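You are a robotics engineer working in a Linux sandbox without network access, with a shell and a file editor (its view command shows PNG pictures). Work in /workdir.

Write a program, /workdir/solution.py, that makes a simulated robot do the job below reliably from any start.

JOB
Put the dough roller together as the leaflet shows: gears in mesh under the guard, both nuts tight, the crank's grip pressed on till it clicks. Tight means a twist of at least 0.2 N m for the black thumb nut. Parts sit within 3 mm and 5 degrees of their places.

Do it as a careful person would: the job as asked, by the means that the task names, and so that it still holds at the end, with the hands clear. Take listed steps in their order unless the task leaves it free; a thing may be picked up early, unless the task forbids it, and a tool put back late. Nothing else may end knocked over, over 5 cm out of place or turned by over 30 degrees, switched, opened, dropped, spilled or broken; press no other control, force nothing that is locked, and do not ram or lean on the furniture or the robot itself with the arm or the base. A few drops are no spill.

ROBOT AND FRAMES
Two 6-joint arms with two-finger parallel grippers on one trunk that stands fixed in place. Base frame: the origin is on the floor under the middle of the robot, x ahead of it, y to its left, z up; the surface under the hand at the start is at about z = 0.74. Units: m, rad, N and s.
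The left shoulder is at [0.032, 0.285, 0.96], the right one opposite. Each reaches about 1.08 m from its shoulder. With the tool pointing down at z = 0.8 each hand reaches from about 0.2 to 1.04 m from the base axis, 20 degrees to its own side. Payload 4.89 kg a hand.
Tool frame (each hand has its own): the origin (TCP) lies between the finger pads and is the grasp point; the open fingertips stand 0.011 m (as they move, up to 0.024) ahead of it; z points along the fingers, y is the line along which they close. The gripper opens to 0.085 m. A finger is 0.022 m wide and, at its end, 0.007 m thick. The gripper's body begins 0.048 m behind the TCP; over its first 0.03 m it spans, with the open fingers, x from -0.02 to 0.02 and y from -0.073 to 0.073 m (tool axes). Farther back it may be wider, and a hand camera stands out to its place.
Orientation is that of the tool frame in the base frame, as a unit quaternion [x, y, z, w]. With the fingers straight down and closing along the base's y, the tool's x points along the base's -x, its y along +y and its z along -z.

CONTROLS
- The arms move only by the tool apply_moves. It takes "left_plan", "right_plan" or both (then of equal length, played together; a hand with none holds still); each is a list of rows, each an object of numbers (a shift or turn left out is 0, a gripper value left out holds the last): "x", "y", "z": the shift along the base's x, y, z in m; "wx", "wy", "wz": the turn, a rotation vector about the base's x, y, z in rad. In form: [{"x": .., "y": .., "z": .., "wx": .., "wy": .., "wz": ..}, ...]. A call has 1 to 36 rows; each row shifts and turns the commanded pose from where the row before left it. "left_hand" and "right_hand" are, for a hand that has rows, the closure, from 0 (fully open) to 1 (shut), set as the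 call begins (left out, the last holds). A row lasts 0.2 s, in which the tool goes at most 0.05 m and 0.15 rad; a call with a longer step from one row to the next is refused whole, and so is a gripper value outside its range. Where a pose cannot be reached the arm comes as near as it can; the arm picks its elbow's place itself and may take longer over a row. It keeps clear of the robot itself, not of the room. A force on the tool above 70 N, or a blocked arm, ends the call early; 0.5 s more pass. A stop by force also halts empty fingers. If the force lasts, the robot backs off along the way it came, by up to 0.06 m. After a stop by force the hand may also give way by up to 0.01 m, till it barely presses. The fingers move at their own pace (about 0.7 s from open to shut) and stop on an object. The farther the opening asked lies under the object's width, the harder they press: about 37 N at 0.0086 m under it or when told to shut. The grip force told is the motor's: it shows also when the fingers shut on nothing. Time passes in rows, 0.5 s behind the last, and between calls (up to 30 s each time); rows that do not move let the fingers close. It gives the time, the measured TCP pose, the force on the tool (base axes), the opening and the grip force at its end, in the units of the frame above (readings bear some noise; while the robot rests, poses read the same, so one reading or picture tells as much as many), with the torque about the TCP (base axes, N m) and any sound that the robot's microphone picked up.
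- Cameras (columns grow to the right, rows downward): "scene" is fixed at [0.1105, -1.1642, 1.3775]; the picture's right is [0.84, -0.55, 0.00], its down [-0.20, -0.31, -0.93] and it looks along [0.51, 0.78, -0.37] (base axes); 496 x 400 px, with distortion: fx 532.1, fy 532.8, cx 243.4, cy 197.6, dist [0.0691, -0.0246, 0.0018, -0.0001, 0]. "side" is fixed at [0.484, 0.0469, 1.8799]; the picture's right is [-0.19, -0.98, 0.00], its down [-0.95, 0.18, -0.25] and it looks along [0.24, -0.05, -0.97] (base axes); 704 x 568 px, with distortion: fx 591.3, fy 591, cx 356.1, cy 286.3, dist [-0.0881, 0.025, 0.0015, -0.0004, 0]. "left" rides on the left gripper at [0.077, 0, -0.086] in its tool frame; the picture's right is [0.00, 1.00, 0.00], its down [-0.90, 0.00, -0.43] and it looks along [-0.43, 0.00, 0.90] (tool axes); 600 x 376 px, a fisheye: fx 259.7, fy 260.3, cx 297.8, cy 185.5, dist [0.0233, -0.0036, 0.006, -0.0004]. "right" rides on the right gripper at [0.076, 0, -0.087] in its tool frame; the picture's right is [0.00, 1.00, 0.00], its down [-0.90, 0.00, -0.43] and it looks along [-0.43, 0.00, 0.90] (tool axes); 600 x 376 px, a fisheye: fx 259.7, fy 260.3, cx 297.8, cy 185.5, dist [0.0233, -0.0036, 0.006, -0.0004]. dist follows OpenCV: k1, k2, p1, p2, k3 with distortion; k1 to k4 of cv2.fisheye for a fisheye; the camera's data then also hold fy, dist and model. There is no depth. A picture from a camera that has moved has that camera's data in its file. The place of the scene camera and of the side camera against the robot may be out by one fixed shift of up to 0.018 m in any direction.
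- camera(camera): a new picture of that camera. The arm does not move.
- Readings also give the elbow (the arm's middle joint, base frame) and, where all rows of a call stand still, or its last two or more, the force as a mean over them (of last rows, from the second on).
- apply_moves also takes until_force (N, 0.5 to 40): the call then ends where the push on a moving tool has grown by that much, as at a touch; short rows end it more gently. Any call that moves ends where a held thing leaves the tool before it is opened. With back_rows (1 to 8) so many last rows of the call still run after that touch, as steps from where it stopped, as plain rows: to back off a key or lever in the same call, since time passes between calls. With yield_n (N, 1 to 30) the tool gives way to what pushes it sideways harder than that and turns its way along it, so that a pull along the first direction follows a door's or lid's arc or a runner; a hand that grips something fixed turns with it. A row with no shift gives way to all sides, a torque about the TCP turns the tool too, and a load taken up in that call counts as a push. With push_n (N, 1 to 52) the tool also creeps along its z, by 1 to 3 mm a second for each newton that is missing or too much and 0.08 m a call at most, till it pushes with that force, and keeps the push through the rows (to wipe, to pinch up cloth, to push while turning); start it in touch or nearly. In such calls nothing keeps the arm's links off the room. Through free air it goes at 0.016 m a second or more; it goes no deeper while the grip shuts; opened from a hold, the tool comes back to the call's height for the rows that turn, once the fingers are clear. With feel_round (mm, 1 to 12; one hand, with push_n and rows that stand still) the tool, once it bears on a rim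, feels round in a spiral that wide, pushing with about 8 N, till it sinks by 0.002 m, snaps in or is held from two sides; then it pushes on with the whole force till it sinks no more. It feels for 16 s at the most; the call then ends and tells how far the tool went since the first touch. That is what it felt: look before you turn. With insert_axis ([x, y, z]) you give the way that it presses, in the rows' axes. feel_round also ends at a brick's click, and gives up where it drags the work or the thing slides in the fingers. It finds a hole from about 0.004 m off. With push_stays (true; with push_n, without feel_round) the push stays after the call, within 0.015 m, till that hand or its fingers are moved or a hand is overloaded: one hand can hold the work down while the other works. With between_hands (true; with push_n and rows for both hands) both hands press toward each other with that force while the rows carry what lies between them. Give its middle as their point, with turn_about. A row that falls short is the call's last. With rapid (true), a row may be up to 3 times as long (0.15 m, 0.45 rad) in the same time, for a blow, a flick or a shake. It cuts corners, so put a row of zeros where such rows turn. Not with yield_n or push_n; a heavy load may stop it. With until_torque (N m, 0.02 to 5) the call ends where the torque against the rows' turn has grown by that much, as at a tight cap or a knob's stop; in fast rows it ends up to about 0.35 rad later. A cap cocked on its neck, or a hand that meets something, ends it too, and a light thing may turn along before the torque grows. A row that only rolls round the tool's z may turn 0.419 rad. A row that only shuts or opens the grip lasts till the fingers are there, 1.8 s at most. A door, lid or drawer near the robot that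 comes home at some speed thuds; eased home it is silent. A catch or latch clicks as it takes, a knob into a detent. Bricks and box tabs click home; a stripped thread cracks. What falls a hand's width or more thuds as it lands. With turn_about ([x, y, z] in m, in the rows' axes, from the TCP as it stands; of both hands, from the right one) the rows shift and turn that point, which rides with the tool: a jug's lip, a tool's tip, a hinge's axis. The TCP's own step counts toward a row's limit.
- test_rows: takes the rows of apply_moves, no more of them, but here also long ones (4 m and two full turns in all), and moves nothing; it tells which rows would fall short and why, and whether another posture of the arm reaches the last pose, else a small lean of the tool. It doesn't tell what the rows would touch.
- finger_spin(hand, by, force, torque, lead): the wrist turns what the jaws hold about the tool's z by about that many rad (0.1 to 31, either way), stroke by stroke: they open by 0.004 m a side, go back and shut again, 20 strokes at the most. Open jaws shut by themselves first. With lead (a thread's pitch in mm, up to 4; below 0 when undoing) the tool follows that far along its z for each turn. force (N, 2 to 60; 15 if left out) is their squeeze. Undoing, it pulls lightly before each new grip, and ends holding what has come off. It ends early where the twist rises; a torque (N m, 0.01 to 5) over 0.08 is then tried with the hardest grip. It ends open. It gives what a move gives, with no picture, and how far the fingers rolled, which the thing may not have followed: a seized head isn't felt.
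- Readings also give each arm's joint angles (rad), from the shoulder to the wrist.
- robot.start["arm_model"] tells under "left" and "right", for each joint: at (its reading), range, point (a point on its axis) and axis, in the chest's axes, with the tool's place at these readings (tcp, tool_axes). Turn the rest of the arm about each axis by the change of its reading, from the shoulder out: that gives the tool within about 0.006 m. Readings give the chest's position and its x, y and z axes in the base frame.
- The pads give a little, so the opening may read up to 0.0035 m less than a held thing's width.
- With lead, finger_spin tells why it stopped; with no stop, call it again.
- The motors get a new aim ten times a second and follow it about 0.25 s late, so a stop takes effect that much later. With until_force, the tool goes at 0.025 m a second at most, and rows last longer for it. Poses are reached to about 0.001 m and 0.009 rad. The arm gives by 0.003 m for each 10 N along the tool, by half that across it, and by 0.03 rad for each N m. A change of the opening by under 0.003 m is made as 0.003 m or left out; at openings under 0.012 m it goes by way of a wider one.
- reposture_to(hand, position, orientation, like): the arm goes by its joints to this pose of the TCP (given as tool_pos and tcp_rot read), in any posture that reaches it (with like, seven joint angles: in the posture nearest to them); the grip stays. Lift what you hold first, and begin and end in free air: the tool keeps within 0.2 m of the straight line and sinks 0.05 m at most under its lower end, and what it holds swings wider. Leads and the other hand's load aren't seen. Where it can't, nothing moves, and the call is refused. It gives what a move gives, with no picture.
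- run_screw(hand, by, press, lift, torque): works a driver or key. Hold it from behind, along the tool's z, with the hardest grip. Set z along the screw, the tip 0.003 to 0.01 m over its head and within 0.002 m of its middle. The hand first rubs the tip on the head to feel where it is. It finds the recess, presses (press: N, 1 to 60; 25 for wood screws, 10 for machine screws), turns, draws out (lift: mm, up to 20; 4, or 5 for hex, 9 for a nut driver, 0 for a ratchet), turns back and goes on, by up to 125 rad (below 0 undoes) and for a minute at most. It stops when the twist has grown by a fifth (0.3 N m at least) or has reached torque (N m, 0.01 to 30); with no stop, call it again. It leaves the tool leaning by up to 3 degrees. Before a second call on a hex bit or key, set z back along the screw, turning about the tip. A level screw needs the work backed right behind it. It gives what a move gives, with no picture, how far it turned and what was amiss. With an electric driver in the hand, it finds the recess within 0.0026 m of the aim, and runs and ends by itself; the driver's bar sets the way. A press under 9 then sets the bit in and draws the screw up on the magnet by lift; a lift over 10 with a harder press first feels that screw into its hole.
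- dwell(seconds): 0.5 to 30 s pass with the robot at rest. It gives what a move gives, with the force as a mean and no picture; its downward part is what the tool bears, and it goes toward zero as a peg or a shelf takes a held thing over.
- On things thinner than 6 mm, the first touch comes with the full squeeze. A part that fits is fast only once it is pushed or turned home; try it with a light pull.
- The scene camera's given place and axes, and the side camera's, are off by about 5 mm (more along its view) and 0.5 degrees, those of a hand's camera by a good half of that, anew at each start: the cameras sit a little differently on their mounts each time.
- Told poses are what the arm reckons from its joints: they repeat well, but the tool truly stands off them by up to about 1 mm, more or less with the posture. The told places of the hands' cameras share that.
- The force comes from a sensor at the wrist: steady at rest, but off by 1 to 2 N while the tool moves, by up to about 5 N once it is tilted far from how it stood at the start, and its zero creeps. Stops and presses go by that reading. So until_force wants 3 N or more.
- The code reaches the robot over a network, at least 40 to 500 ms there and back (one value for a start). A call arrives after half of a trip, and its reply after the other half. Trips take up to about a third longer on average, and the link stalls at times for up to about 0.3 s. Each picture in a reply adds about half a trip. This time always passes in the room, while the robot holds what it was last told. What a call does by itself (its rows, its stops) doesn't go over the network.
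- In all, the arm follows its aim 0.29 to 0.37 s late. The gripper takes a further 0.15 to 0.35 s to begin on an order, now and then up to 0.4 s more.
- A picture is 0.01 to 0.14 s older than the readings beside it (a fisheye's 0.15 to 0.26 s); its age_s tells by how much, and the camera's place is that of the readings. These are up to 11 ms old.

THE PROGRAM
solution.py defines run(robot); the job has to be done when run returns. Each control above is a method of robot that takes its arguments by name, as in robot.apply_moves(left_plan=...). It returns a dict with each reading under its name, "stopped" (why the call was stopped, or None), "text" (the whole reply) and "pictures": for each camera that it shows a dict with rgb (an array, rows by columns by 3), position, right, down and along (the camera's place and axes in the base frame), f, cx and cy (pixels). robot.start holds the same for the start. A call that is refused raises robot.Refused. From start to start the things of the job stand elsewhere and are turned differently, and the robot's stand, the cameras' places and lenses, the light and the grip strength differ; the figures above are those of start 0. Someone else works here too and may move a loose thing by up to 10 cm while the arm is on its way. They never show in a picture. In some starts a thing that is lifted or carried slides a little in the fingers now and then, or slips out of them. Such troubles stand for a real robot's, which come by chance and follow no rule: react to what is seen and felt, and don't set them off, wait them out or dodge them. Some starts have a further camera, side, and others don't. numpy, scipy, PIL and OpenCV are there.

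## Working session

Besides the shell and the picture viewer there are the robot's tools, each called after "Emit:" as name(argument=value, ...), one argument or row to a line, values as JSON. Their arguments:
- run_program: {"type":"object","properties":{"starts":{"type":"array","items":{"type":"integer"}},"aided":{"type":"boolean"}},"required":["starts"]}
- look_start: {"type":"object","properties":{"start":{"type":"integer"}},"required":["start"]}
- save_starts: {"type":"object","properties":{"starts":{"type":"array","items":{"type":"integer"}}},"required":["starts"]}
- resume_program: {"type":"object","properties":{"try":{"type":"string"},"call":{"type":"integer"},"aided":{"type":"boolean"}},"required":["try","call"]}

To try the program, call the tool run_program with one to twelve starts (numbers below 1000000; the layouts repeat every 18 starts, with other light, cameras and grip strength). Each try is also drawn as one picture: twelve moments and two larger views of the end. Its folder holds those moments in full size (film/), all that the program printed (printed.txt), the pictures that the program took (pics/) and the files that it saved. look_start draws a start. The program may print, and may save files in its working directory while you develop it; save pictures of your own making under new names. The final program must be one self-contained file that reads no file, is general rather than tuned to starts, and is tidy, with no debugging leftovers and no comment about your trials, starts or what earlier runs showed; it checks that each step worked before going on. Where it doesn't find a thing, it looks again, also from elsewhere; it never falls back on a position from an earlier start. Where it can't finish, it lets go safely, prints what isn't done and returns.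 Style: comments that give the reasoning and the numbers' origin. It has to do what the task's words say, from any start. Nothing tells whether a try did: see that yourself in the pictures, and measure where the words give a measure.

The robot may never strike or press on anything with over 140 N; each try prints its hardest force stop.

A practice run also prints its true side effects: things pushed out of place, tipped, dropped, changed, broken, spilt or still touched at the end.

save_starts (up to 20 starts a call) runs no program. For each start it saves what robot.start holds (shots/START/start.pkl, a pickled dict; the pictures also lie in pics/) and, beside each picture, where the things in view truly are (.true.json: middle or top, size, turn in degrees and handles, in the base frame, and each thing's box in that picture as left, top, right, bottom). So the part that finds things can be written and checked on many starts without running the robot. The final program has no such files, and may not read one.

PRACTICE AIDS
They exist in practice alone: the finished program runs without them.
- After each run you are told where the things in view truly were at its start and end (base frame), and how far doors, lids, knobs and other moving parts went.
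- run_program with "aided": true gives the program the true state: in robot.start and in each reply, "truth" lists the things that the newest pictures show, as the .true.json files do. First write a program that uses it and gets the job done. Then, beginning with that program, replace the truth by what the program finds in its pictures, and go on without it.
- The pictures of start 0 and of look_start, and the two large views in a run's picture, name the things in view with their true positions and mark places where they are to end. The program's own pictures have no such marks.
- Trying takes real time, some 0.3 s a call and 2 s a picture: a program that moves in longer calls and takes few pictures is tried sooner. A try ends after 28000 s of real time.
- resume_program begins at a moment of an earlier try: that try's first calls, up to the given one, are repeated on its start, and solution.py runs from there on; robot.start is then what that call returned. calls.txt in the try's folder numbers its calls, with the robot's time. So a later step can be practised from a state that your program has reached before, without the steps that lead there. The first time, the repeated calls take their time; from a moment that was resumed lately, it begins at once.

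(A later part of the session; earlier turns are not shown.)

```bash
cd /workdir; cat src/g_kin.py src/h_arms.py src/j_world.py
```

```text
# ---------------------------------------------------------------------------------------------
# The arms' geometry, and what they would hit. These functions take stacks of poses or joints.
# ---------------------------------------------------------------------------------------------

# Link lengths and the right arm's base as robot.start["arm_model"] gives them. The left arm is
# the right one's mirror image. Joints are counted without the dummy third reading.
UPPER_ARM, FOREARM, WRIST_SIDE, WRIST_DROP, HAND_LENGTH = 0.425, 0.392, 0.134, 0.100, 0.242
ARM_BASE = np.array([0.06, -0.42, 0.96])
MIRROR = {"left": np.diag([1.0, -1, 1, 1]), "right": np.eye(4)}
# Inside the true ranges by a margin, and clear of the straight elbow and the straight wrist,
# where small tool moves take large joint moves.
JOINT_LOW = np.array([-1.6, -1.4, 0.28, -1.05, 0.3, -2.98])
JOINT_HIGH = np.array([1.9, 1.8, 2.75, 4.6, np.pi - 0.3, 2.98])
# The hand camera's nominal place: 76 mm to the side, 86 mm back, pitched by 25.5 degrees.
CAMERA_ON_TOOL = shift(0.076, 0, -0.086) @ turn(EY, -25.5) @ turn(EZ, 90)
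FULL_OPENING = 0.085
DOWN = turn(EY, 180)


def dot(a, b):
    return (a * b).sum(-1, keepdims=True)


def arm_plane(heading):
    """The level directions along and across the plane in which the arm folds."""
    return np.cos(heading) * EX + np.sin(heading) * EY, np.cos(heading) * EY - np.sin(heading) * EX


def arm_points(hand, q):
    """The tool's pose, and the shoulder, elbow and wrist points of the links' centre lines."""
    heading, shoulder, fold, wrist_pitch, bend, roll = np.split(np.asarray(q), 6, -1)
    out, side = arm_plane(heading)
    pitch = shoulder + fold - wrist_pitch
    elbow = ARM_BASE + UPPER_ARM * (np.sin(shoulder) * out + np.cos(shoulder) * EZ)
    wrist = elbow + FOREARM * (np.sin(shoulder + fold) * out + np.cos(shoulder + fold) * EZ)
    drop, below = np.cos(pitch) * out - np.sin(pitch) * EZ, -np.sin(pitch) * out - np.cos(pitch) * EZ
    centre = wrist + WRIST_SIDE * side + WRIST_DROP * drop
    z = np.cos(bend) * side + np.sin(bend) * below
    across = np.sin(bend) * side - np.cos(bend) * below
    x, y = np.sin(roll) * across - np.cos(roll) * drop, np.cos(roll) * across + np.sin(roll) * drop
    tool = np.zeros((*heading.shape[:-1], 4, 4))
    tool[..., :3, :], tool[..., 3, 3] = np.stack([x, y, z, centre + HAND_LENGTH * z], -1), 1
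    points = np.stack([ARM_BASE + 0.138 * side, elbow + 0.138 * side, elbow, wrist, wrist - 0.02 * side,
                       wrist + WRIST_SIDE * side - 0.02 * drop, centre], -2)
    return MIRROR[hand] @ tool @ MIRROR[hand], apply(MIRROR[hand], points)


def tool_at(hand, q):
    return arm_points(hand, q)[0]


def joints_for(hand, tool):
    """The joints that put the tool there, elbow up and wrist as at the start; NaN if too far."""
    T = MIRROR[hand] @ tool @ MIRROR[hand]
    x, z = T[..., :3, 0], T[..., :3, 2]
    centre = T[..., :3, 3] - HAND_LENGTH * z - ARM_BASE
    with np.errstate(invalid="ignore"):
        span = np.hypot(centre[..., :1], centre[..., 1:2])
        heading = np.arctan2(centre[..., 1:2], centre[..., :1]) - np.arcsin(WRIST_SIDE / span)
        out, side = arm_plane(heading)
        pitch = np.arctan2(-dot(z, out), -z[..., 2:])
        drop, below = np.cos(pitch) * out - np.sin(pitch) * EZ, -np.sin(pitch) * out - np.cos(pitch) * EZ
        wrist = centre - WRIST_DROP * drop
        r, h = dot(wrist, out), wrist[..., 2:]
        fold = np.arccos((r * r + h * h - UPPER_ARM ** 2 - FOREARM ** 2) / (2 * UPPER_ARM * FOREARM))
    shoulder = np.arctan2(r, h) - np.arctan2(FOREARM * np.sin(fold), UPPER_ARM + FOREARM * np.cos(fold))
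    bend = np.arccos(np.clip(dot(z, side), -1, 1))
    roll = np.arctan2(dot(x, np.sin(bend) * side - np.cos(bend) * below), -dot(x, drop))
    return np.concatenate([heading, shoulder, fold, shoulder + fold - pitch, bend, roll], -1)


def strain(q):
    """0 for a comfortable posture, growing toward the joints' limits, infinite beyond them."""
    room = np.nan_to_num(np.minimum(q - JOINT_LOW, JOINT_HIGH - q), nan=-1.0)
    return np.where(room.min(-1) > 0, (np.maximum(0, 1 - room / 0.4) ** 2).sum(-1), np.inf)


@functools.lru_cache
def hand_spheres(opening):
    """Last wrist link, camera, the box opposite it and the gripper as spheres (x, y, z, radius) in the tool frame."""
    inner, tip = opening / MM / 2, finger_lead(opening) / MM
    rows = [(0, 0, z, 42) for z in range(-115, -250, -30)]
    rows += [(82, 0, -98, 26), (58, 0, -118, 15), (0, 0, -80, 20)]
    rows += [(-44, y, z, 15) for y in (-8, 8) for z in (-100, -118)]
    for s in (1, -1):
        rows += [(x, s * (inner + 3.7), z, 3.7) for x in (-7.3, 0, 7.3)
                 for z in np.linspace(tip - 33.8, tip - 3.7, 5)]
        rows += [(x, s * (inner + y), tip - 0.5, 0.5) for x in (-10.5, 10.5) for y in (0.5, 6.5)]
        rows += [(0, s * (inner + 9), tip - back, 6) for back in (25, 35)]
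        rows += [(x, s * (inner + y), tip - back, 7.5) for x in (-6.5, 6.5) for y, back in ((16, 46), (25.5, 51))]
        rows += [(x, s * (13 + t * (inner - 5.5)), -77.5 + t * (tip + 33), 6.5)
                 for x in (-13, 0, 13) for t in np.linspace(0, 1, 5)]
        rows += [(0, s * (55 + inner / 6), -64 - inner * 0.56, 14), (0, s * 35, -85, 20),
                 (0, s * (40 + inner * 0.6), -55 - inner * 0.2, 13)]
    return np.array(rows, float) * MM


def placed(T, spheres):
    centres = spheres[:, :3] @ np.swapaxes(T[..., :3, :3], -1, -2) + T[..., None, :3, 3]
    return np.concatenate([centres, np.broadcast_to(spheres[:, 3:], (*centres.shape[:-1], 1))], -1)


def link_spheres(points):
    """The arm's links as spheres, a few mm stouter than they look in the pictures."""
    links = [(0, 1, 0.065, 7), (2, 3, 0.05, 9), (4, 5, 0.046, 4), (5, 6, 0.046, 4)]
    centres = np.concatenate([np.linspace(points[..., a, :], points[..., b, :], count, axis=-2)
                              for a, b, _, count in links], -2)
    radii = np.concatenate([np.full((count, 1), radius) for _, _, radius, count in links])
    return np.concatenate([centres, np.broadcast_to(radii, (*centres.shape[:-1], 1))], -1)


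def stout_spheres(hand, q):
    """A whole arm with its open hand, without the fingers' fine detail."""
    tool, points = arm_points(hand, q)
    return np.concatenate([link_spheres(points), placed(tool, STOUT_HAND)], -2)


def sphere_gap(a, b):
    apart = np.linalg.norm(a[..., :, None, :3] - b[..., None, :, :3], axis=-1)
    return (apart - a[..., :, None, 3] - b[..., None, :, 3]).min()


STOUT_HAND = np.r_[[row for row in hand_spheres(0.05) if row[3] > 0.012], [(0, 0, -0.015, 0.04)]]


class Obstacles:
    """The table's plane, the boxes round the solids of (shape, pose) items, and the robot itself."""

    # The robot keeps clear of itself and would stop short of a pose that comes nearer than this.
    ARM_GAP = 0.02
    # Its bench and its trunk, as large as test_rows makes them out to be.
    BODY = Shape([box(-300, 170, -600, 600, 0, 810), box(-250, 150, -90, 90, 810, 1500)], step=500)
    # Clearances are told up to this much.
    RANGE = 0.06

    def __init__(self, items, other_arm=None, room=True):
        """With room false, the items are all that there is."""
        self.floor, self.other_arm = FLOOR if room else -np.inf, other_arm
        frames, halves = [], []
        for shape, T in items + [(self.BODY, np.eye(4))] * room:
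            frames += [T @ shift(*middle) for middle, _ in shape.boxes]
            halves += [half for _, half in shape.boxes]
        frames, self.halves = np.array(frames, np.float32), np.array(halves, np.float32)
        self.axes, self.middles = frames[:, :3, :3], frames[:, :3, 3]
        self.extents = np.einsum("bij,bj->bi", np.abs(self.axes), self.halves)

    def clearance(self, spheres):
        spheres = spheres.reshape(-1, 4).astype(np.float32)
        centres, radii = spheres[:, :3], spheres[:, 3]
        gap = min(self.RANGE, (centres[:, 2] - radii).min() - self.floor)
        low, high = (centres - radii[:, None]).min(0), (centres + radii[:, None]).max(0)
        near = ((self.middles + self.extents > low - gap) & (self.middles - self.extents < high + gap)).all(1)
        if gap > 0 and near.any():
            axes = self.axes[near]
            offsets = centres @ np.concatenate(axes, 1) - np.einsum("bi,bij->bj", self.middles[near], axes).ravel()
            squares = np.maximum(np.abs(offsets) - self.halves[near].ravel(), 0) ** 2
            distances = np.sqrt((squares[:, 0::3] + squares[:, 1::3] + squares[:, 2::3]).min(1))
            gap = min(gap, (distances - radii).min())
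        return gap

    def arm_clearance(self, hand, q):
        """The same for the links, which also have to spare the other arm and their own hand."""
        if not np.isfinite(strain(q)).all():
            return -1.0
        tool, points = arm_points(hand, q)
        links, stout = link_spheres(points), placed(tool, STOUT_HAND)
        gap = min(self.clearance(links), sphere_gap(links[..., :12, :], stout) - self.ARM_GAP)
        if self.other_arm is not None:
            gap = min(gap, sphere_gap(np.concatenate([links, stout], -2), self.other_arm) - self.ARM_GAP)
        return gap


# ---------------------------------------------------------------------------------------------
# Talking to the robot
# ---------------------------------------------------------------------------------------------

class Arms:
    """Moves the hands through absolute poses, and keeps the latest readings."""

    ROWS_PER_CALL = 36

    def __init__(self, robot):
        self.robot, self.reading = robot, robot.start
        self.aim = {hand: self.tool(hand) for hand in HANDS}
        self.sounds = []
        # How each camera sits on its hand as told (a mean, as single readings are rounded),
        # and the correction to that, which calibrate() measures.
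        self.told_mounts = {hand: [] for hand in HANDS}
        self.mounts = {hand: np.eye(4) for hand in HANDS}

    def tool(self, hand):
        return pose(Rotation.from_quat(self.reading[hand + "_tcp_rot"]).as_matrix(), self.reading[hand + "_tool_pos"])

    def joints(self, hand):
        q = joints_for(hand, self.tool(hand))
        return q if np.isfinite(q).all() else np.delete(self.reading[hand + "_joint angles"], 2)

    def opening(self, hand):
        return self.reading[hand + "_grip_width"]

    def force(self, hand):
        return np.array(self.reading[hand + "_wrist_force"])

    def call(self, control, hands, **arguments):
        """Runs a control that moves these hands; tells why it stopped, or None."""
        try:
            self.reading = getattr(self.robot, control)(**arguments)
        except self.robot.Refused as refusal:
            raise Setback(f"the robot refused: {refusal}") from refusal
        if self.reading.get("heard"):
            self.sounds.append(str(self.reading["heard"]))
        for hand in hands:
            # A stop, and any control that steers by itself, leaves the aim at the measured pose.
            if self.reading["stopped"] or control != "apply_moves":
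                self.aim[hand] = self.tool(hand)
        return self.reading["stopped"]

    def follow(self, paths, rest=2, **options):
        """Plays a list of poses for each hand, then rests so many rows, as the arm runs late."""
        paths = {hand: [*path, *[path[-1]] * rest] for hand, path in paths.items()}
        for first in range(0, max(map(len, paths.values())), self.ROWS_PER_CALL):
            plans, ends = {}, {}
            for hand, path in paths.items():
                part = [self.aim[hand], *path[first:first + self.ROWS_PER_CALL]]
                plans[hand + "_plan"] = [dict(zip(("x", "y", "z", "wx", "wy", "wz"), map(float, twist_between(a, b))))
                                         for a, b in zip(part, part[1:])]
                ends[hand] = part[-1]
            stopped = self.call("apply_moves", paths, **plans, **options)
            if stopped:
                return stopped
            self.aim.update(ends)
        return None

    def slide(self, hand, goal, step=0.025, **options):
        return self.follow({hand: line_between(self.aim[hand], goal, step)}, **options)

    def settle(self, hand, goal, lever=0.0):
        """Reaches goal as exactly as the arm can, for a point that far ahead of the TCP.

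        The arm ignores errors under 1 mm and 0.009 rad, but follows a larger step well. So the
        goal is approached from just beyond those bounds, and what is still missing is added."""
        aside = goal @ shift(z=-3 * MM) @ turn(EZ, 1.5)
        for _ in range(3):
            stopped = self.follow({hand: [*line_between(self.aim[hand], aside, 0.02), goal]})
            if stopped:
                return stopped
            miss = twist_between(goal, self.tool(hand))
            if np.linalg.norm(miss[:3] + np.cross(miss[3:], lever * goal[:3, 2])) < 0.45 * MM:
                break
            self.aim[hand] = self.tool(hand)
        return None

    def open_to(self, hand, width):
        """Sets the opening, and waits for the fingers, which may begin up to 0.75 s late."""
        if abs(width - self.opening(hand)) > 3 * MM:
            closure = float(np.clip(1 - width / FULL_OPENING, 0, 1))
            self.follow({hand: [self.aim[hand]]}, rest=4, **{hand + "_hand": closure})

    def look(self, hand, known):
        picture = self.robot.camera(camera=hand)["pictures"][hand]
        view = View(hand, picture, self.mounts, opening=self.opening(hand), known=known)
        self.told_mounts[hand].append(twist_between(CAMERA_ON_TOOL, inverse(self.tool(hand)) @ view.told))
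        view.tool = view.told @ inverse(twisted(CAMERA_ON_TOOL, np.median(self.told_mounts[hand], 0)))
        return view


# ---------------------------------------------------------------------------------------------
# What is where
# ---------------------------------------------------------------------------------------------

class Thing:
    def __init__(self, kind, T, quality=1.0, lead=0.0):
        """quality and lead are what refine() made of the views that showed it."""
        self.kind, self.pose, self.quality, self.lead = kind, T, quality, lead
        # Its pose in the frame's axes, once it has been fitted.
        self.seat = None
        # Whether it has fallen, and so may lie askew.
        self.fallen = False

    @property
    def middle(self):
        return apply(self.pose, self.kind.shape.middle)


class World:
    """The things on the table, as last seen."""

    # Where things are looked for, from (x, y) to (x, y): a little more than the arms can reach.
    AREA = (0.15, -0.8), (1.25, 0.85)

    def __init__(self):
        self.kinds, self.things = Kinds(), []
        # Until the leaflet, the tallest thing, is found, it may be anywhere beyond the shoulders.
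        self.unseen = [(Shape([box(290, 1300, -1000, 1000, 0, 275)], step=500), shift(z=FLOOR))]
        # The lines (normal and offset) round that part of the table on which things were seen to stand.
        self.bounds = None

    def all(self, kind):
        return [thing for thing in self.things if thing.kind is kind]

    @property
    def frame(self):
        return self.all(self.kinds.frame)[0]

    @property
    def fitted(self):
        return [thing for thing in self.things if thing.seat is not None]

    @property
    def loose(self):
        return [thing for thing in self.things if thing.seat is None and thing.kind not in self.kinds.fixtures]

    def items(self, *without):
        return [(thing.kind.shape, thing.pose) for thing in self.things if thing not in without]

    def move(self, thing, T):
        """Notes a new pose; the frame takes along what is fitted to it."""
        thing.pose = T
        if thing.kind is self.kinds.frame:
            for part in self.fitted:
                part.pose = T @ part.seat
        elif thing.seat is not None:
            thing.seat = inverse(self.frame.pose) @ T

    def mark_bounds(self):
        corners = np.concatenate([apply(T, shape.corners) for shape, T in self.items()])
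        self.bounds = ConvexHull(corners[:, :2]).equations

    def inland(self, points):
        """How far points lie within the bounds."""
        return -(points[..., :2] @ self.bounds[:, :2].T + self.bounds[:, 2]).max(-1)

    def off_frame(self, point):
        """The level distance of a point from the frame's base."""
        middle, half = self.frame.kind.shape.boxes[0]
        return np.linalg.norm(np.maximum(np.abs(apply(inverse(self.frame.pose), point) - middle) - half, 0)[:2])

    def ground(self, points, without):
        """The height over the table of the frame's base or the board that lies at each point, else 0."""
        heights = np.zeros(len(points))
        for thing in self.things:
            if thing.kind in (self.kinds.frame, self.kinds.rack, self.kinds.board) and thing not in without:
                middle, half = thing.kind.shape.boxes[0]
                heights[(np.abs(apply(inverse(thing.pose), points) - middle) < half)[:, :2].all(1)] = 2 * half[2]
        return heights

    def dropped(self, thing):
        """The pose at which a thing would first meet something if it sank straight down."""
        points, others = apply(thing.pose, thing.kind.spheres[:, :3]), self.items(thing)
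        for down in np.arange(2 * MM, 1, 2 * MM):
            # Fits are tight, so a graze does not count.
            if sunk(points - down * EZ, others) > 1.5 * MM:
                break
        return moved(thing.pose, (2 * MM - down) * EZ)

    def search(self, kind, overhead, rests, count, without=(), hints=(), fallen=False):
        """Things of this kind that are not yet known, as the views show them, the best first."""
        others, off = self.items(*without), 12 if kind.shape.radius > 0.2 else 8
        lifts, tilts = [0], [np.zeros(3)]
        if fallen:
            # What has fallen may lie or lean on the flat things, or have stayed up on the machine.
            lifts += [0.012, 0.024] + [kind.footing(T) - FLOOR - sag for T in hints for sag in (0, 0.02)
                                       if kind.footing(T) > FLOOR + 0.05]
            tilts += [min(0.45, 0.014 / kind.shape.radius) * axis for axis in (EX, -EX, EY, -EY)]

        def supported(points, rest):
            return points + EZ * self.ground(points, without)[:, None] * (kind.footing(rest) < MM)

        def free(points):
            gaps = [shape.distance(apply(inverse(T), points)) for shape, T in others]
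            return np.min(gaps + [np.ones(len(points))], 0) > 0.3 * np.ptp(kind.shape.corners, axis=0).min()

        proposals = []
        for lift in lifts:
            found = [(score, pose(T[:3, :3], supported(T[None, :3, 3], rest)[0])) for rest in shift(z=lift) @ rests
                     for score, T in overhead.proposals(kind, rest, count, lambda at: free(supported(at, rest)))]
            proposals += sorted(found, key=lambda proposal: -proposal[0])[:count // 2 if lift else count]
        proposals += [(proposals[0][0] if proposals else 1.0, T) for T in hints]
        ranked, middle = [], shift(*kind.shape.middle)
        for score, T in proposals:
            views = best_views(kind, T, overhead.views, others, 5)
            for tilt in tilts if views else ():
                start = twisted(T @ middle, np.r_[0, 0, 0, tilt]) @ inverse(middle)
                thing = Thing(kind, *refine(kind, start, views, others, off, rests, 6 if fallen else 0.15))
                # What is nearly hidden would be borne out by any one edge.
                thing.quality *= ramp(max(view.share_shown(kind.shape, thing.pose, others) for view in views), 0.2, 0.4)
                ranked.append((thing.quality * np.sqrt(score), thing))
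        # A fit may end on a better find, or on a part of the same look that is known already.
        rollers = self.kinds.drive, self.kinds.top
        things, twins = [], [thing for thing in self.things if thing not in without
                             and thing.kind in (rollers if kind in rollers else (kind,))]
        for _, thing in sorted(ranked, key=lambda pair: -pair[0]):
            if all(np.linalg.norm(thing.middle - other.middle) > 0.02 for other in things + twins):
                things.append(thing)
        return things
```

```bash
cd /workdir; cat src/k_mover.py src/l_plan.py
```

```text
# ---------------------------------------------------------------------------------------------
# Getting about
# ---------------------------------------------------------------------------------------------

# An idle arm waits folded at its own side, out of the other one's way.
PARKED = joints_for("right", shift(0.3, -0.62, 1.2) @ DOWN)


def raised(q, angle):
    """The posture with the shoulder drawn back and the tool's direction kept."""
    return q - angle * np.array([0, 1, 0, 1, 0, 0])


def joint_line(hand, a, b, step, swing):
    """Postures after a up to b, so close that the tool goes at most step (m) and swing (rad)."""
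    count = 2
    while True:
        postures = np.linspace(a, b, count + 1)
        tools = tool_at(hand, postures)
        steps = np.linalg.norm(np.diff(tools[:, :3, 3], axis=0), axis=1)
        cosines = (np.einsum("nij,nij->n", tools[1:, :3, :3], tools[:-1, :3, :3]) - 1) / 2
        excess = max(steps.max() / step, np.arccos(min(1, cosines.min())) / swing)
        if excess <= 1:
            return postures[1:]
        count = int(count * excess) + 1


@functools.lru_cache
def viewpoints(distance, elevations):
    """Tool poses whose camera sees the origin 12 degrees above the picture's middle, past the fingers."""
    return np.array([turn(EZ, azimuth) @ turn(EY, 90 + elevation) @ shift(z=-distance) @ turn(EZ, roll)
                     @ turn(EX, -12) @ inverse(CAMERA_ON_TOOL) for elevation in elevations
                     for azimuth in range(0, 360, 30) for roll in range(0, 360, 30)])


class Trip:
    """Finds a free way between two postures: the postures after start, up to the goal, or None."""

    # Long ways are gone this high over the table: above the guard, the tallest loose part,
    # in case somebody has put it elsewhere.
    HEIGHT = 0.16
    # A load is kept lower where there is room, so that it neither falls hard nor rolls far if it
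    # slips. It gets a wider berth there, as it may have swung in the fingers.
    LOAD_HEIGHTS = 0.05, 0.075, 0.1, 0.125
    MARGIN, LOAD_MARGIN = 0.012, 0.025

    def __init__(self, hand, goal, spheres, obstacles, start):
        """The spheres cover the hand and its load."""
        self.hand, self.start, self.goal, self.spheres, self.obstacles = hand, start, goal, spheres, obstacles

    def _room(self, postures):
        # Work on a part may have left the arm a little beyond the joint ranges that plans keep to.
        within = np.clip(postures, JOINT_LOW + 1e-3, JOINT_HIGH - 1e-3)
        return min(self.obstacles.clearance(placed(tool_at(self.hand, postures), self.spheres)),
                   self.obstacles.arm_clearance(self.hand, within))

    def _height(self, a, b=None):
        """The least height of hand and load over the table, in a posture or on the way to another."""
        postures = a if b is None else np.linspace(a, b, 12)
        return placed(tool_at(self.hand, postures), self.spheres)[..., 2].min() - 0.004 - FLOOR

    def _clear(self, a, b, margin=MARGIN):
        # Near an end that is itself close to something, it is enough not to come closer.
        gap = min([1] + [self._room(end) for end in (a, b) if end is self.start or end is self.goal])
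        margin = min(margin, 0.8 * gap, gap - 0.5 * MM)
        postures = joint_line(self.hand, a, b, 0.015, 0.1)
        return all(self._room(part) > margin for part in np.array_split(postures, len(postures) // 8 + 1))

    def _shifted(self, q, by):
        return joints_for(self.hand, moved(tool_at(self.hand, q), by))

    def _aloft(self, q, extra, straight):
        """A posture at the height for long ways: straight up if that is asked and in reach, else swung up."""
        above = self._shifted(q, EZ * (max(0, self.HEIGHT - self._height(q)) + 0.4 * extra))
        if straight and np.isfinite(strain(above)):
            return above
        enough = (angle for angle in np.arange(0, 0.9, 0.03) if self._height(raised(q, angle)) > self.HEIGHT)
        return raised(q, next(enough, 0.9) + extra)

    def low_start(self, off_frame):
        """The postures for a load's first stretch: straight toward the goal and low, for as far as there is room.
        One that has to rise anyway does so before it is over the frame, out of which it would be hard to get."""
        if self._height(self.start) > self.LOAD_HEIGHTS[-1]:
            return []
        way, tools = [self.start], tool_at(self.hand, np.array([self.start, self.goal]))
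        stations = [self.start, *joint_line(self.hand, self.start, self.goal, 0.05, 0.4)]
        spots = np.linspace(*tools[:, :3, 3], len(stations))
        if self._height(self.goal) > self.LOAD_HEIGHTS[-1]:
            spots = itertools.takewhile(lambda spot: off_frame(spot) > 0.06, spots)
        for q, spot in zip(stations, spots):
            onto_line = (spot - tool_at(self.hand, q)[:3, 3]) * (1, 1, 0)
            for height in self.LOAD_HEIGHTS:
                low = self._shifted(q, onto_line + (height - self._height(q)) * EZ)
                if (np.isfinite(strain(low)) and np.abs(low - q).max() < 1.5
                        and self._room(low) > self.LOAD_MARGIN and self._clear(way[-1], low, self.LOAD_MARGIN)):
                    way.append(low)
                    break
            else:
                break
        return way[1:]

    def direct_way(self):
        twist = twist_between(*tool_at(self.hand, np.array([self.start, self.goal])))
        short = np.linalg.norm(twist[:2]) < 0.06 and np.linalg.norm(twist[3:]) < 0.52
        if (short or self._height(self.start, self.goal) > self.HEIGHT) and self._clear(self.start, self.goal):
            return [self.goal]

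    def high_way(self):
        """Ways grow from both ends until two of them can be joined: first simply higher and higher,
        then with ever wider detours."""
        random, trees = np.random.default_rng(0), ([[self.start]], [[self.goal]])
        for attempt, (own, other) in itertools.product(range(250), (trees, trees[::-1])):
            spread = max(0, attempt - 11) / 250 * np.array([0.6, 0.6, 0.9, 0.9, 0.9, 1.5])
            way = own[random.integers(len(own)) if attempt > 40 and attempt % 2 else 0]
            via = self._aloft(way[-1], 0.08 * (attempt % 6), attempt % 12 < 6) + spread * random.normal(size=6)
            if np.isfinite(strain(via)) and self._height(via) > self.HEIGHT - 0.01 and self._clear(way[-1], via):
                own.append(way + [via])
                for back in other[1:][-2:]:
                    if self._height(via, back[-1]) > self.HEIGHT - 0.01 and self._clear(via, back[-1]):
                        whole = own[-1] + back[::-1]
                        return whole[1:] if own is trees[0] else whole[-2::-1]


class Mover:
    """Takes the arms from pose to pose without touching anything."""

    def __init__(self, arms, world):
        self.arms, self.world = arms, world
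        # For each hand, None or the thing that it holds and that thing's pose in the tool frame.
        self.loads = {hand: None for hand in HANDS}
        # The tool poses at which something went wrong: the next attempt had better be different.
        self.troubles = []

    def wariness(self, tools):
        """A cost for each of the tool poses: 2 for every trouble within some 3 cm and 15 degrees of it."""
        costs = np.zeros(tools.shape[:-2])
        for T in self.troubles:
            cosines = ((tools[..., :3, :3] * T[:3, :3]).sum((-1, -2)) - 1) / 2
            costs += 2 * np.exp(20 * (cosines - 1) - ((tools[..., :3, 3] - T[:3, 3]) ** 2).sum(-1) / 0.04 ** 2)
        return costs

    def obstacles(self, hand, *without, other_at=None):
        """What this hand has to spare; the other arm counts where it is, or in the postures given."""
        held = [load[0] for load in self.loads.values() if load]
        other = OTHER[hand]
        other_arm = stout_spheres(other, self.arms.joints(other) if other_at is None else other_at).reshape(-1, 4)
        return Obstacles(self.world.items(*held, *without) + self.world.unseen, other_arm)

    def _spheres(self, hand):
        spheres = hand_spheres(self.arms.opening(hand))
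        if self.loads[hand]:
            thing, in_hand = self.loads[hand]
            spheres = np.r_[spheres, placed(in_hand, thing.kind.spheres)]
        return spheres

    def route(self, hand, goal):
        """The way to the joints goal as legs, each a list of postures, after which the arm pauses."""
        trip = functools.partial(Trip, hand, goal, self._spheres(hand), self.obstacles(hand))
        start = self.arms.joints(hand)
        low = trip(start).low_start(self.world.off_frame) if self.loads[hand] and not trip(start).direct_way() else []
        for legs in [[low[:1], low[1:]]] * (len(low) > 2) + [[]]:
            rest = trip(low[-1] if legs else start)
            way = rest.direct_way() or rest.high_way()
            if way:
                return legs + [[q] for q in way]
        self.troubles.append(tool_at(hand, goal))
        raise Setback("there is no free way for the arm")

    def go(self, hand, goal, alone=True):
        """Brings the tool to goal; the other arm makes room first, unless it is wanted where it is."""
        if alone:
            self.park(OTHER[hand])
        joints = joints_for(hand, goal)
        if not np.isfinite(strain(joints)):
            raise Setback("a pose is out of reach")
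        # Rows stay under the robot's limits of 0.05 m and 0.15 rad; loads are carried more slowly.
        step = 0.028 if self.loads[hand] else 0.047
        path, last = line_between(self.arms.aim[hand], self.arms.tool(hand), step), self.arms.joints(hand)
        for leg in self.route(hand, joints):
            for posture in leg:
                if np.abs(posture - last).max() > 1e-3:
                    path += list(tool_at(hand, joint_line(hand, last, posture, step, 0.135)))
                last = posture
            # The arm runs late, and would cut the corner.
            path.append(path[-1])
        stopped = self.arms.follow({hand: path + [goal]}, rest=1)
        distance, angle = gap_between(self.arms.tool(hand), goal)
        if stopped or distance > 0.008 or angle > 3:
            self.troubles.append(goal)
            raise Setback(stopped or "the arm fell short of a pose")

    def park(self, hand):
        if np.abs(self.arms.joints(hand) - PARKED).max() > 0.05:
            self.go(hand, tool_at(hand, PARKED), alone=False)

    def gripper(self, hand):
        return gripper_shape(self.arms.opening(hand)), self.arms.tool(hand)

    def look(self, hand):
        if self.loads[hand]:
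            thing, in_hand = self.loads[hand]
            thing.pose = self.arms.tool(hand) @ in_hand
        return self.arms.look(hand, self.world.items())

    def look_at(self, points, distance, elevations, hands=HANDS, unlike=(), through=(), beside=None):
        """An empty hand's picture of one or more points from that far, if possible from other sides than the
        views in unlike. The things in through may stand in the line of sight. The other arm is parked
        first, unless beside holds the postures that it is at work in."""
        points = np.reshape(points, (-1, 3))
        target, lowest = points.mean(0), FLOOR + Trip.HEIGHT * (1 if beside is None else 0.5)
        tools = moved(viewpoints(distance, elevations), target)
        cameras = tools @ CAMERA_ON_TOOL
        costs, postures = [], []
        for hand in hands:
            postures.append(joints_for(hand, tools))
            cost = strain(postures[-1]) + 0.15 * np.nan_to_num(np.abs(postures[-1] - self.arms.joints(hand))).sum(1)
            cost += 5 * np.linalg.norm(apply(MIRROR[hand], ARM_BASE) - target)
            for view in unlike:
                same_side = unit(cameras[:, :3, 3] - target) @ unit(view.camera[:3, 3] - target)
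                same_roll = cameras[:, :3, 0] @ view.camera[:3, 0]
                cost += 3 * np.exp(4 * (same_side - 1)) + 1.5 * np.exp(1.5 * (same_roll - 1))
            costs.append(cost + 1.5 * (1 + tools[:, 2, 2]) + self.wariness(tools))
        blockers = self.world.items(*through) + ([] if beside is None else [self.gripper(OTHER[hands[0]])])
        obstacles = [self.obstacles(hand, other_at=PARKED if beside is None else beside) for hand in hands]

        def shown(eye):
            """The share of the points that show from there. A single point has to do so by a margin."""
            return 1 - np.mean(np.any([np.zeros(len(points))] + [
                shape.hides(apply(inverse(T), eye), apply(inverse(T), points), 0.005 if len(points) == 1 else 0.001)
                for shape, T in blockers], 0))

        for k, n in zip(*np.unravel_index(np.argsort(costs, axis=None), np.shape(costs))):
            if not np.isfinite(costs[k][n]):
                break
            hand, spheres = hands[k], placed(tools[n], hand_spheres(FULL_OPENING))
            if (spheres[:, 2].min() > lowest
                    and min(obstacles[k].clearance(spheres), obstacles[k].arm_clearance(hand, postures[k][n])) > 0.03
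                    and shown(cameras[n, :3, 3]) > 0.4):
                self.go(hand, tools[n], alone=beside is None)
                self.arms.open_to(hand, FULL_OPENING)
                return self.look(hand)
        if distance < 0.5:
            return self.look_at(points, distance + 0.06, elevations, hands, unlike, through, beside)
        if beside is None and through is not self.world.things:
            # Something that lies deep between others shows at least in part from right above.
            return self.look_at(points, 0.26, (70, 85), HANDS, unlike, self.world.things)
        raise Setback("no camera can be brought to look there")


# ---------------------------------------------------------------------------------------------
# Choosing hands and grasps
# ---------------------------------------------------------------------------------------------

class Stop:
    """A pose at which a part is taken or let go, and what each grasp of each hand costs there.

    Costs start as lower bounds from reach and lean. The slow test for room is made on demand."""

    # The open hand comes and goes along its fingers, over this length.
    RUN_IN = 0.045
    # The gap on either side between the open fingers and the part: the widest that fits is used.
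    PLAYS = 0.009, 0.004

    def __init__(self, kind, T, items, way=(0.045 * EZ,), liking=None):
        """way holds the shifts from T that the part comes through, the farthest first. liking gives
        further costs of tool poses. The other arm is parked meanwhile."""
        self.kind, self.pose, self.items, self.way = kind, T, items, np.reshape(way, (-1, 3))
        tools = (T @ kind.turns)[:, None] @ kind.grasps
        # The wrist would meet the table at more than 65 degrees from the vertical.
        upright = -tools[..., 2, 2]
        costs = np.where(upright > 0.42, kind.grasp_costs + 3 * (1 - upright), np.inf)
        for width in np.unique(kind.widths):
            spheres = hand_spheres(width)
            lowest = (tools[..., 2, :3] @ spheres[:, :3].T - spheres[:, 3]).min(-1) + tools[..., 2, 3]
            costs[(kind.widths == width) & (lowest < FLOOR + MM)] = np.inf
        costs = costs + (liking(tools) if liking else 0)
        self.costs = np.array([costs + strain(joints_for(hand, tools)) for hand in HANDS], np.float32)
        self.best, self.plays = self.costs.min(1), {}

    def shun(self, wariness):
        """Adds the costs that wariness gives for the tool poses; returns the stop."""
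        self.costs += wariness((self.pose @ self.kind.turns)[:, None] @ self.kind.grasps)
        self.best = self.costs.min(1)
        return self

    def obstacles(self):
        return {hand: Obstacles(self.items, stout_spheres(OTHER[hand], PARKED)) for hand in HANDS}

    def only(self, hand, other_at=PARKED):
        """Leaves the stop to one hand, while the other arm is in that posture; returns the stop."""
        self.obstacles[hand] = Obstacles(self.items, stout_spheres(OTHER[hand], other_at))
        self.costs[HANDS.index(OTHER[hand])] = np.inf
        self.best = self.costs.min(1)
        return self

    def choice(self, h, j):
        """The cheapest variant of grasp j for hand h: the part's pose under its symmetry, and the play."""
        m = self.costs[h, :, j].argmin()
        return self.pose @ self.kind.turns[m], self.plays[h, m, j]

    def settled(self, h, j):
        """Whether the cost of this grasp is exact; if it is not, one more variant is tested."""
        m = self.costs[h, :, j].argmin()
        if (h, m, j) in self.plays:
            return True
        tool = self.pose @ self.kind.turns[m] @ self.kind.grasps[j]
        cost, self.plays[h, m, j] = self._crowding(HANDS[h], tool, self.kind.widths[j])
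        self.costs[h, m, j] += cost
        self.best[h, j] = self.costs[h, :, j].min()
        return False

    def _crowding(self, hand, tool, width):
        obstacles = self.obstacles[hand]
        corners = np.r_[self.way, np.zeros((1, 3))]
        shifts = np.concatenate([np.linspace(a, b, 3, endpoint=False) for a, b in zip(corners, corners[1:])]
                                + [corners[-1:]])
        carried = np.array([moved(tool, by) for by in shifts])
        backed = np.array([tool @ shift(z=-back) for back in np.linspace(0, self.RUN_IN, 4)])
        gap = obstacles.clearance(placed(carried, hand_spheres(width)))
        if gap > MM and obstacles.arm_clearance(hand, joints_for(hand, np.r_[carried[::3], backed[-1:]])) > 0.012:
            for play in self.PLAYS:
                open_gap = obstacles.clearance(placed(backed, hand_spheres(width + 2 * play)))
                if open_gap > (3 * MM if play > self.PLAYS[-1] else MM):
                    return 2 * (1 - ramp(min(gap, open_gap), 0, 7 * MM)) ** 2 + 0.3 * (play < self.PLAYS[0]), play
        return np.inf, 0.0

    def cheapest(self):
        """The cost, hand and grasp of the best way to hold the part here."""
        while True:
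            h, j = np.unravel_index(self.best.argmin(), self.best.shape)
            if not np.isfinite(self.best[h, j]) or self.settled(h, j):
                return self.best[h, j], h, j


def passes(thing, items, shifts):
    """Whether a thing can go through these shifts. It may pass as close to the items as it lies, but no closer."""
    points = apply(thing.pose, np.r_[thing.kind.spheres[:, :3], thing.kind.patches[0][1]])
    swept = (points + np.reshape(shifts, (-1, 1, 3))).reshape(-1, 3)
    for shape, T in items:
        if np.linalg.norm(apply(T, shape.middle) - thing.middle) < shape.radius + thing.kind.shape.radius + 0.1:
            now, then = (shape.distance(apply(inverse(T), cloud)).min() for cloud in (points, swept))
            if then < min(now - MM, 2 * MM):
                return False
    return True


def sideways(thing, items):
    """The level shifts by which a thing could slide, the short ones first."""
    for reach, S in itertools.product((0.025, 0.05), spun(EZ, 12)):
        if passes(thing, items, np.linspace(0, reach * S[:3, 0], 12) + MM * EZ):
            yield reach * S[:3, 0]


def taking_stop(thing, items):
    """The stop at which a loose part is taken: straight up, unless it has to be drawn from under something."""
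    rise = np.linspace(0.004, 0.08, 20)[:, None] * EZ
    for side in () if passes(thing, items, rise) else sideways(thing, items):
        if passes(thing, items, side + rise):
            stop = Stop(thing.kind, thing.pose, items, [side + Stop.RUN_IN * EZ, side + MM * EZ])
            if np.isfinite(stop.cheapest()[0]):
                return stop
    return Stop(thing.kind, thing.pose, items)


class Touch:
    """Poses from which the shut fingertips can push on something, in the form of a kind's grasps."""

    # They stand this far (mm) short of the touch.
    SHORT = 5

    def __init__(self, tips):
        self.grasps, self.turns = np.array(tips) @ shift(z=-finger_lead(0)), np.eye(4)[None]
        self.widths = self.grasp_costs = np.zeros(len(tips))


def nudging_tips(tall):
    """Fingertips that lean every way, just behind a thing that begins at the origin, along x, and is so tall (mm)."""
    end = MM * np.array(list(itertools.product((-11, 11), (-9.5, 9.5), (0, -8))))
    for height, lean, roll in itertools.product((3, 0.35 * tall, 0.7 * tall), (0, 20, 40, 58), range(0, 360, 90)):
        for side in range(0, 360 if lean else 90, 45):
            tip = turn(EZ, side) @ turn(EY, lean) @ DOWN @ turn(EZ, roll)
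            x, _, z = apply(tip, end).T / MM
            yield at(-x.max() - Touch.SHORT, 0, height - z.min()) @ tip


# Setting a part down and taking it anew is worth this much awkwardness.
REGRASP_COST = 6.0


def plan_carries(start, goals, waysides=(), most=3):
    """The cheapest chain of carries from start to one of the goals, by way of the wayside stops.
    Returns its cost and a list of (from, to, hand, grasp), which is empty if there is no chain."""
    stops = [*goals, *waysides]
    table = np.array([stop.best for stop in stops]).reshape(len(stops), -1)
    while True:
        # rests[k] holds, for each stop, the cost from there on with at most k more carries.
        rests = [np.where(np.arange(len(stops)) < len(goals), 0, np.inf)]
        for _ in range(most - 1 if waysides else 0):
            onward = (table + (table + rests[-1][:, None]).min(0)).min(1) + REGRASP_COST
            rests.append(np.minimum(rests[0], onward))
        chain, here, total = [], start, None
        for rest in rests[::-1]:
            costs = here.best.ravel() + table + rest[:, None]
            k, grasp = np.unravel_index(costs.argmin(), costs.shape)
            total = costs[k, grasp] if total is None else total
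            if not np.isfinite(total):
                return total, []
            chain.append((here, stops[k], *np.unravel_index(grasp, here.best.shape)))
            here = stops[k]
            if k < len(goals):
                break
        if all(stop.settled(h, j) for *ends, h, j in chain for stop in ends):
            return total, chain
        for _, stop, _, _ in chain:
            table[stops.index(stop)] = stop.best.ravel()


def best_chain(start, goal, waysides):
    """The same for one goal. waysides(kind) gives the wayside stops; it is only asked if they might help."""
    cost, chain = plan_carries(start, [goal])
    return (cost, chain) if cost < 1.5 * REGRASP_COST else plan_carries(start, [goal], waysides(start.kind))
```

```bash
cd /workdir; cat src/p_site.py; dev/build.sh; awk 'length>120{print FILENAME": "FNR": "length}' solution.py; python3 -m pyflakes solution.py 2>&1 | head; python3 - <<'E'
import ast,re
s=open('/workdir/solution.py').read(); t=ast.parse(s)
names=set()
for n in ast.walk(t):
    if isinstance(n,(ast.FunctionDef,ast.ClassDef)): names.add(n.name)
    if isinstance(n,ast.Name) and isinstance(n.ctx,ast.Store): names.add(n.id)
    if isinstance(n,ast.Attribute) and isinstance(n.ctx,ast.Store): names.add(n.attr)
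    if isinstance(n,ast.arg): names.add(n.arg)
for n in sorted(names):
    if len(re.findall(r'\b'+re.escape(n)+r'\b',s))<2: print('once',n)
# unused args
for f in ast.walk(t):
    if isinstance(f,ast.FunctionDef):
        used={n.id for n in ast.walk(f) if isinstance(n,ast.Name) and isinstance(n.ctx,ast.Load)}
        for a in f.args.args:
            if a.arg not in used and a.arg!='self': print('unused arg',f.name,a.arg)
        for n in ast.walk(f):
            if isinstance(n,ast.Name) and isinstance(n.ctx,ast.Store) and n.id not in used and n.id!='_': print('unused var',f.name,n.id)
E
grep -n -E "\bL\(|DBG|print\(" solution.py
```

```text
# ---------------------------------------------------------------------------------------------
# A good site for the frame
# ---------------------------------------------------------------------------------------------

class Siting:
    """The nuts need an upright tool and the crank a leaning one from beyond the frame's end. Where
    the arms cannot do that as the frame stands, they first lift it to a site where they can."""

    # Costs, in the units of a grasp's awkwardness: of moving the frame, and of clearing a part away.
    MOVE_COST, CLEARING_COST = 6.0, 4.0
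    # The frame is lifted as little as will do: off the table, over the boards, or over the small parts.
    LIFTS = 0.01, 0.04, 0.062
    # Tool poses (x and z in mm, lean in degrees) that stand for the work on nuts, guard, crank and grip.
    KEY_POSES = (-82, 200, 0), (107, 190, 0), (-115, 105, 45), (-150, 45, 25)

    def __init__(self, handler, places):
        self.handler, self.places = handler, places
        self.arms, self.world, self.mover, self.eyes = handler.arms, handler.world, handler.mover, handler.eyes

    def _gaps(self, sites, thing, above=0.0):
        """For each site, the level gap from the frame's base to those parts of a thing that are so high."""
        points = apply(thing.pose, some(np.r_[thing.kind.shape.edges[:, :3], thing.kind.shape.corners], 200))
        points = points[points[:, 2] > FLOOR + above, :2].astype(np.float32)
        middle, half = self.world.frame.kind.shape.boxes[0]
        centres, axes = (sites[:, :2, :3] @ middle + sites[:, :2, 3]).astype(np.float32), sites[:, :2, :2]
        beyond = np.abs((points - centres[:, None]) @ axes.astype(np.float32)) - half[:2].astype(np.float32)
        return np.linalg.norm(np.maximum(beyond, 0), axis=-1).min(1, initial=1.0)

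    def _candidates(self):
        """Sites that lie on the table and off all fixtures, with the likeliest first."""
        world, frame = self.world, self.world.frame
        steps = np.arange(-0.3, 0.301, 0.02)
        x, y, yaw = (a.ravel() for a in np.meshgrid(steps, steps, np.arange(-110, 111, 10)))
        sites = np.tile(frame.pose, (len(x), 1, 1))
        sites[:, :3, :3] = Rotation.from_rotvec(np.radians(yaw)[:, None] * EZ).as_matrix() @ frame.pose[:3, :3]
        sites[:, :2, 3] += np.c_[x, y]
        costs = 4 * np.hypot(x, y) + np.abs(yaw) / 60
        corners = frame.kind.shape.solids[0].corners
        keep = world.inland(placed(sites, np.c_[corners[:16], np.zeros(16)])).min(1) > 0
        for thing in world.things:
            if thing is not frame:
                sites, costs = sites[keep], costs[keep]
                gaps = self._gaps(sites, thing)
                movable = thing in world.loose and thing.kind not in (world.kinds.drive, world.kinds.top, world.kinds.plate)
                keep = movable | (gaps > 0.015)
                costs += self.CLEARING_COST * (gaps < 0.02)
        sites, costs = sites[keep], costs[keep]
        for x, z, lean in self.KEY_POSES:
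            tools = sites[:, None] @ (at(x, 0, z) @ turn(EY, 180 - lean) @ np.array(spun(EZ, 2)))
            better, worse = np.sort([strain(joints_for(hand, tools)).min(1) for hand in HANDS], 0)
            costs += 3 * better + np.minimum(worse, 1.5)
        order = np.argsort(costs)
        return sites[order[np.isfinite(costs[order])]]

    def _machine(self, site, steps=None):
        """The fixtures, and the frame at a site with the parts of so many steps."""
        frame = self.world.frame
        return (self.world.items(frame, *self.world.loose) + [(frame.kind.shape, site)]
                + [(place.kind.shape, site @ place.seat) for place in self.places[:steps]])

    def _work_cost(self, site, starts, waysides):
        """The cost of all steps with the frame at a site; infinite if one of them cannot be done."""
        total = pressing_stop(site, site @ self.places[-1].seat, self._machine(site)).cheapest()[0]
        # The last steps are the likeliest to be out of reach.
        stops = []
        for k, place in list(enumerate(self.places))[::-1]:
            stops.append(place.stop(site, self._machine(site, k)))
            total += stops[-1].cheapest()[0] / 2
            if not np.isfinite(total):
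                return np.inf
        # A part that cannot be brought as things lie now may yet be, once its neighbours are gone.
        return total + sum(np.mean([min(best_chain(start, stop, waysides)[0], 10 * REGRASP_COST)
                                    for start in starts if start.kind is stop.kind]) for stop in stops) / 2

    def _shut_in(self, site):
        """The parts that would be hard to get at when their turn comes, with the machine grown beside them."""
        steps = {place.kind: k for k, place in enumerate(self.places)}

        def hard(thing):
            now, then = (taking_stop(thing, items)
                         for items in (self.world.items(thing), self._machine(site, steps[thing.kind])))
            return len(then.way) > 1 or then.cheapest()[0] > now.cheapest()[0] + self.CLEARING_COST

        return [thing for thing in self.world.loose if self._gaps(site[None], thing)[0] < 0.12 and hard(thing)]

    def _path(self, site, lift):
        here = self.world.frame.pose
        return [here, moved(here, lift * EZ), *line_between(moved(here, lift * EZ), moved(site, lift * EZ), 0.012, 0.06)]

    def _holds(self, path):
        """The best grasps of the two free prongs with which both arms can follow the path, or None."""
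        frame = self.world.frame
        kind, poses = frame.kind, some(np.array(path), 8)
        tools = poses[:, None] @ kind.grasps
        joints = {hand: joints_for(hand, tools) for hand in HANDS}
        left, right = (strain(joints[hand]).max(0) + 3 * (1 + tools[0, :, 2, 2]) for hand in HANDS)
        costs = np.where(np.outer(kind.grasps[:, 0, 3], kind.grasps[:, 0, 3]) < 0, left[:, None] + right, np.inf)
        obstacles = Obstacles(self.world.items(frame))
        for pair in zip(*np.unravel_index(np.argsort(costs, axis=None), costs.shape)):
            if not np.isfinite(costs[pair]):
                break
            arms = [stout_spheres(hand, joints[hand][:, j]) for hand, j in zip(HANDS, pair)]
            if sphere_gap(*arms) > Obstacles.ARM_GAP and min(map(obstacles.clearance, arms)) > 0.015:
                return pair
        return None

    def _route(self, site):
        """The cheapest way to a site: its cost, its poses, and the parts to be cleared away first."""
        world, routes = self.world, []
        for lift in self.LIFTS:
            path = np.array(self._path(site, lift))
            hit = [thing for thing in world.things if thing is not world.frame and (
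                self._gaps(path[2:], thing, lift - 0.008).min() < min(0.012, self._gaps(path[:1], thing)[0] - MM)
                or self._gaps(site[None], thing)[0] < (0.02 if thing in world.loose else 0.01))]
            if all(thing in world.loose for thing in hit):
                routes.append((self.CLEARING_COST * len(hit) + 40 * lift + 0.05 * len(path), list(path), hit))
        return min(routes, key=lambda route: route[0], default=(np.inf, None, None))

    def choose(self):
        """The best site, or None if the frame is best left where it is."""
        world = self.world
        starts = [Stop(thing.kind, thing.pose, world.items(*world.loose)) for thing in world.loose]
        waysides = functools.cache(lambda kind: self.handler.free_stops(world.all(kind)[0]))
        best, lowest = None, self._work_cost(world.frame.pose, starts, waysides)
        tried, weighed = [], 0
        for site in self._candidates():
            if weighed == 8 or len(tried) == 150:
                break
            if not any(distance < 0.035 and angle < 15 for distance, angle in (gap_between(site, T) for T in tried)):
                tried.append(site)
                cost, path, _ = self._route(site)
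                if np.isfinite(cost) and self._holds(path):
                    cost += self.MOVE_COST + self._work_cost(site, starts, waysides)
                    weighed += np.isfinite(cost)
                    if cost < lowest:
                        best, lowest = site, cost
        if not np.isfinite(lowest):
            raise Setback("there is no site for the frame at which all steps are in reach")
        return best

    def arrange(self):
        """Makes room round the frame's site, and carries it there unless it is best left where it is."""
        site, frame = self.choose(), self.world.frame
        if site is not None:
            self.eyes.inspect(frame)
        for _ in range(len(self.world.loose)):
            final = frame.pose if site is None else site
            cost, path, hit = (0, [], []) if site is None else self._route(site)
            if not np.isfinite(cost):
                break
            hit = hit or self._shut_in(final)
            if not hit:
                return site is None or self._carry(path, site)
            keep_out = self._machine(final) + [(frame.kind.shape, grounded(T)) for T in path[1::3]]
            if not self.handler.set_aside(hit[0], keep_out):
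                break
        raise Setback("the way for the frame is not free")

    def _carry(self, path, site):
        """Lifts the frame by its two free prongs, one in each hand, and sets it down at the site."""
        arms, frame, pair = self.arms, self.world.frame, self._holds(path)
        if not pair:
            raise Setback("the hands cannot carry the frame")
        width, play, holding = frame.kind.widths[0], Stop.PLAYS[0], []
        try:
            for hand, j in zip(HANDS, pair):
                self.handler.grab(hand, frame, j, play, alone=not holding)
                holding.append(hand)
            grasps = {hand: inverse(path[0]) @ arms.aim[hand] for hand in HANDS}
            # The arms give under the weight by some millimetres, so the first of the lift is slow.
            poses = line_between(path[0], path[1], 0.005) + path[2:]
            arms.follow({hand: [T @ grasps[hand] for T in poses] for hand in HANDS})
            # Whether or not it got there, it is lowered until the table bears it.
            height = max((arms.aim[hand] @ inverse(grasps[hand]))[2, 3] for hand in HANDS) - FLOOR
            arms.follow({hand: [moved(arms.aim[hand], -down * EZ) for down in np.linspace(0, height, 16)[1:]]
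                         for hand in HANDS}, until_force=25)
            self.world.move(frame, grounded(arms.aim["left"] @ inverse(grasps["left"])))
        finally:
            for hand in holding:
                arms.open_to(hand, width + 2 * play)
            for hand in holding:
                self.handler.withdraw(hand, width + 2 * play)
        for hand in HANDS[::-1]:
            self.mover.park(hand)
        self.eyes.inspect(frame)
        distance, angle = gap_between(frame.pose, site)
        if distance > 0.012 or angle > 6:
            raise Setback("the frame did not get to its site")
solution.py: 704: 123
solution.py: 1288: 124
solution.py: 1964: 122
solution.py: 2071: 121
solution.py: 2086: 123
solution.py: 2098: 123
solution.py: 2112: 123
solution.py: 2143: 121
solution.py: 2170: 123
solution.py: 2534: 128
solution.py: 2588: 124
solution.py: 2632: 121
python3.13: No module named pyflakes
unused arg liking frame
3125:        print(f"Stopped: {setback}. Not done: {', '.join(job.undone()) or 'the last look at the whole'}.")
3127:        print("The dough roller is put together.")
```

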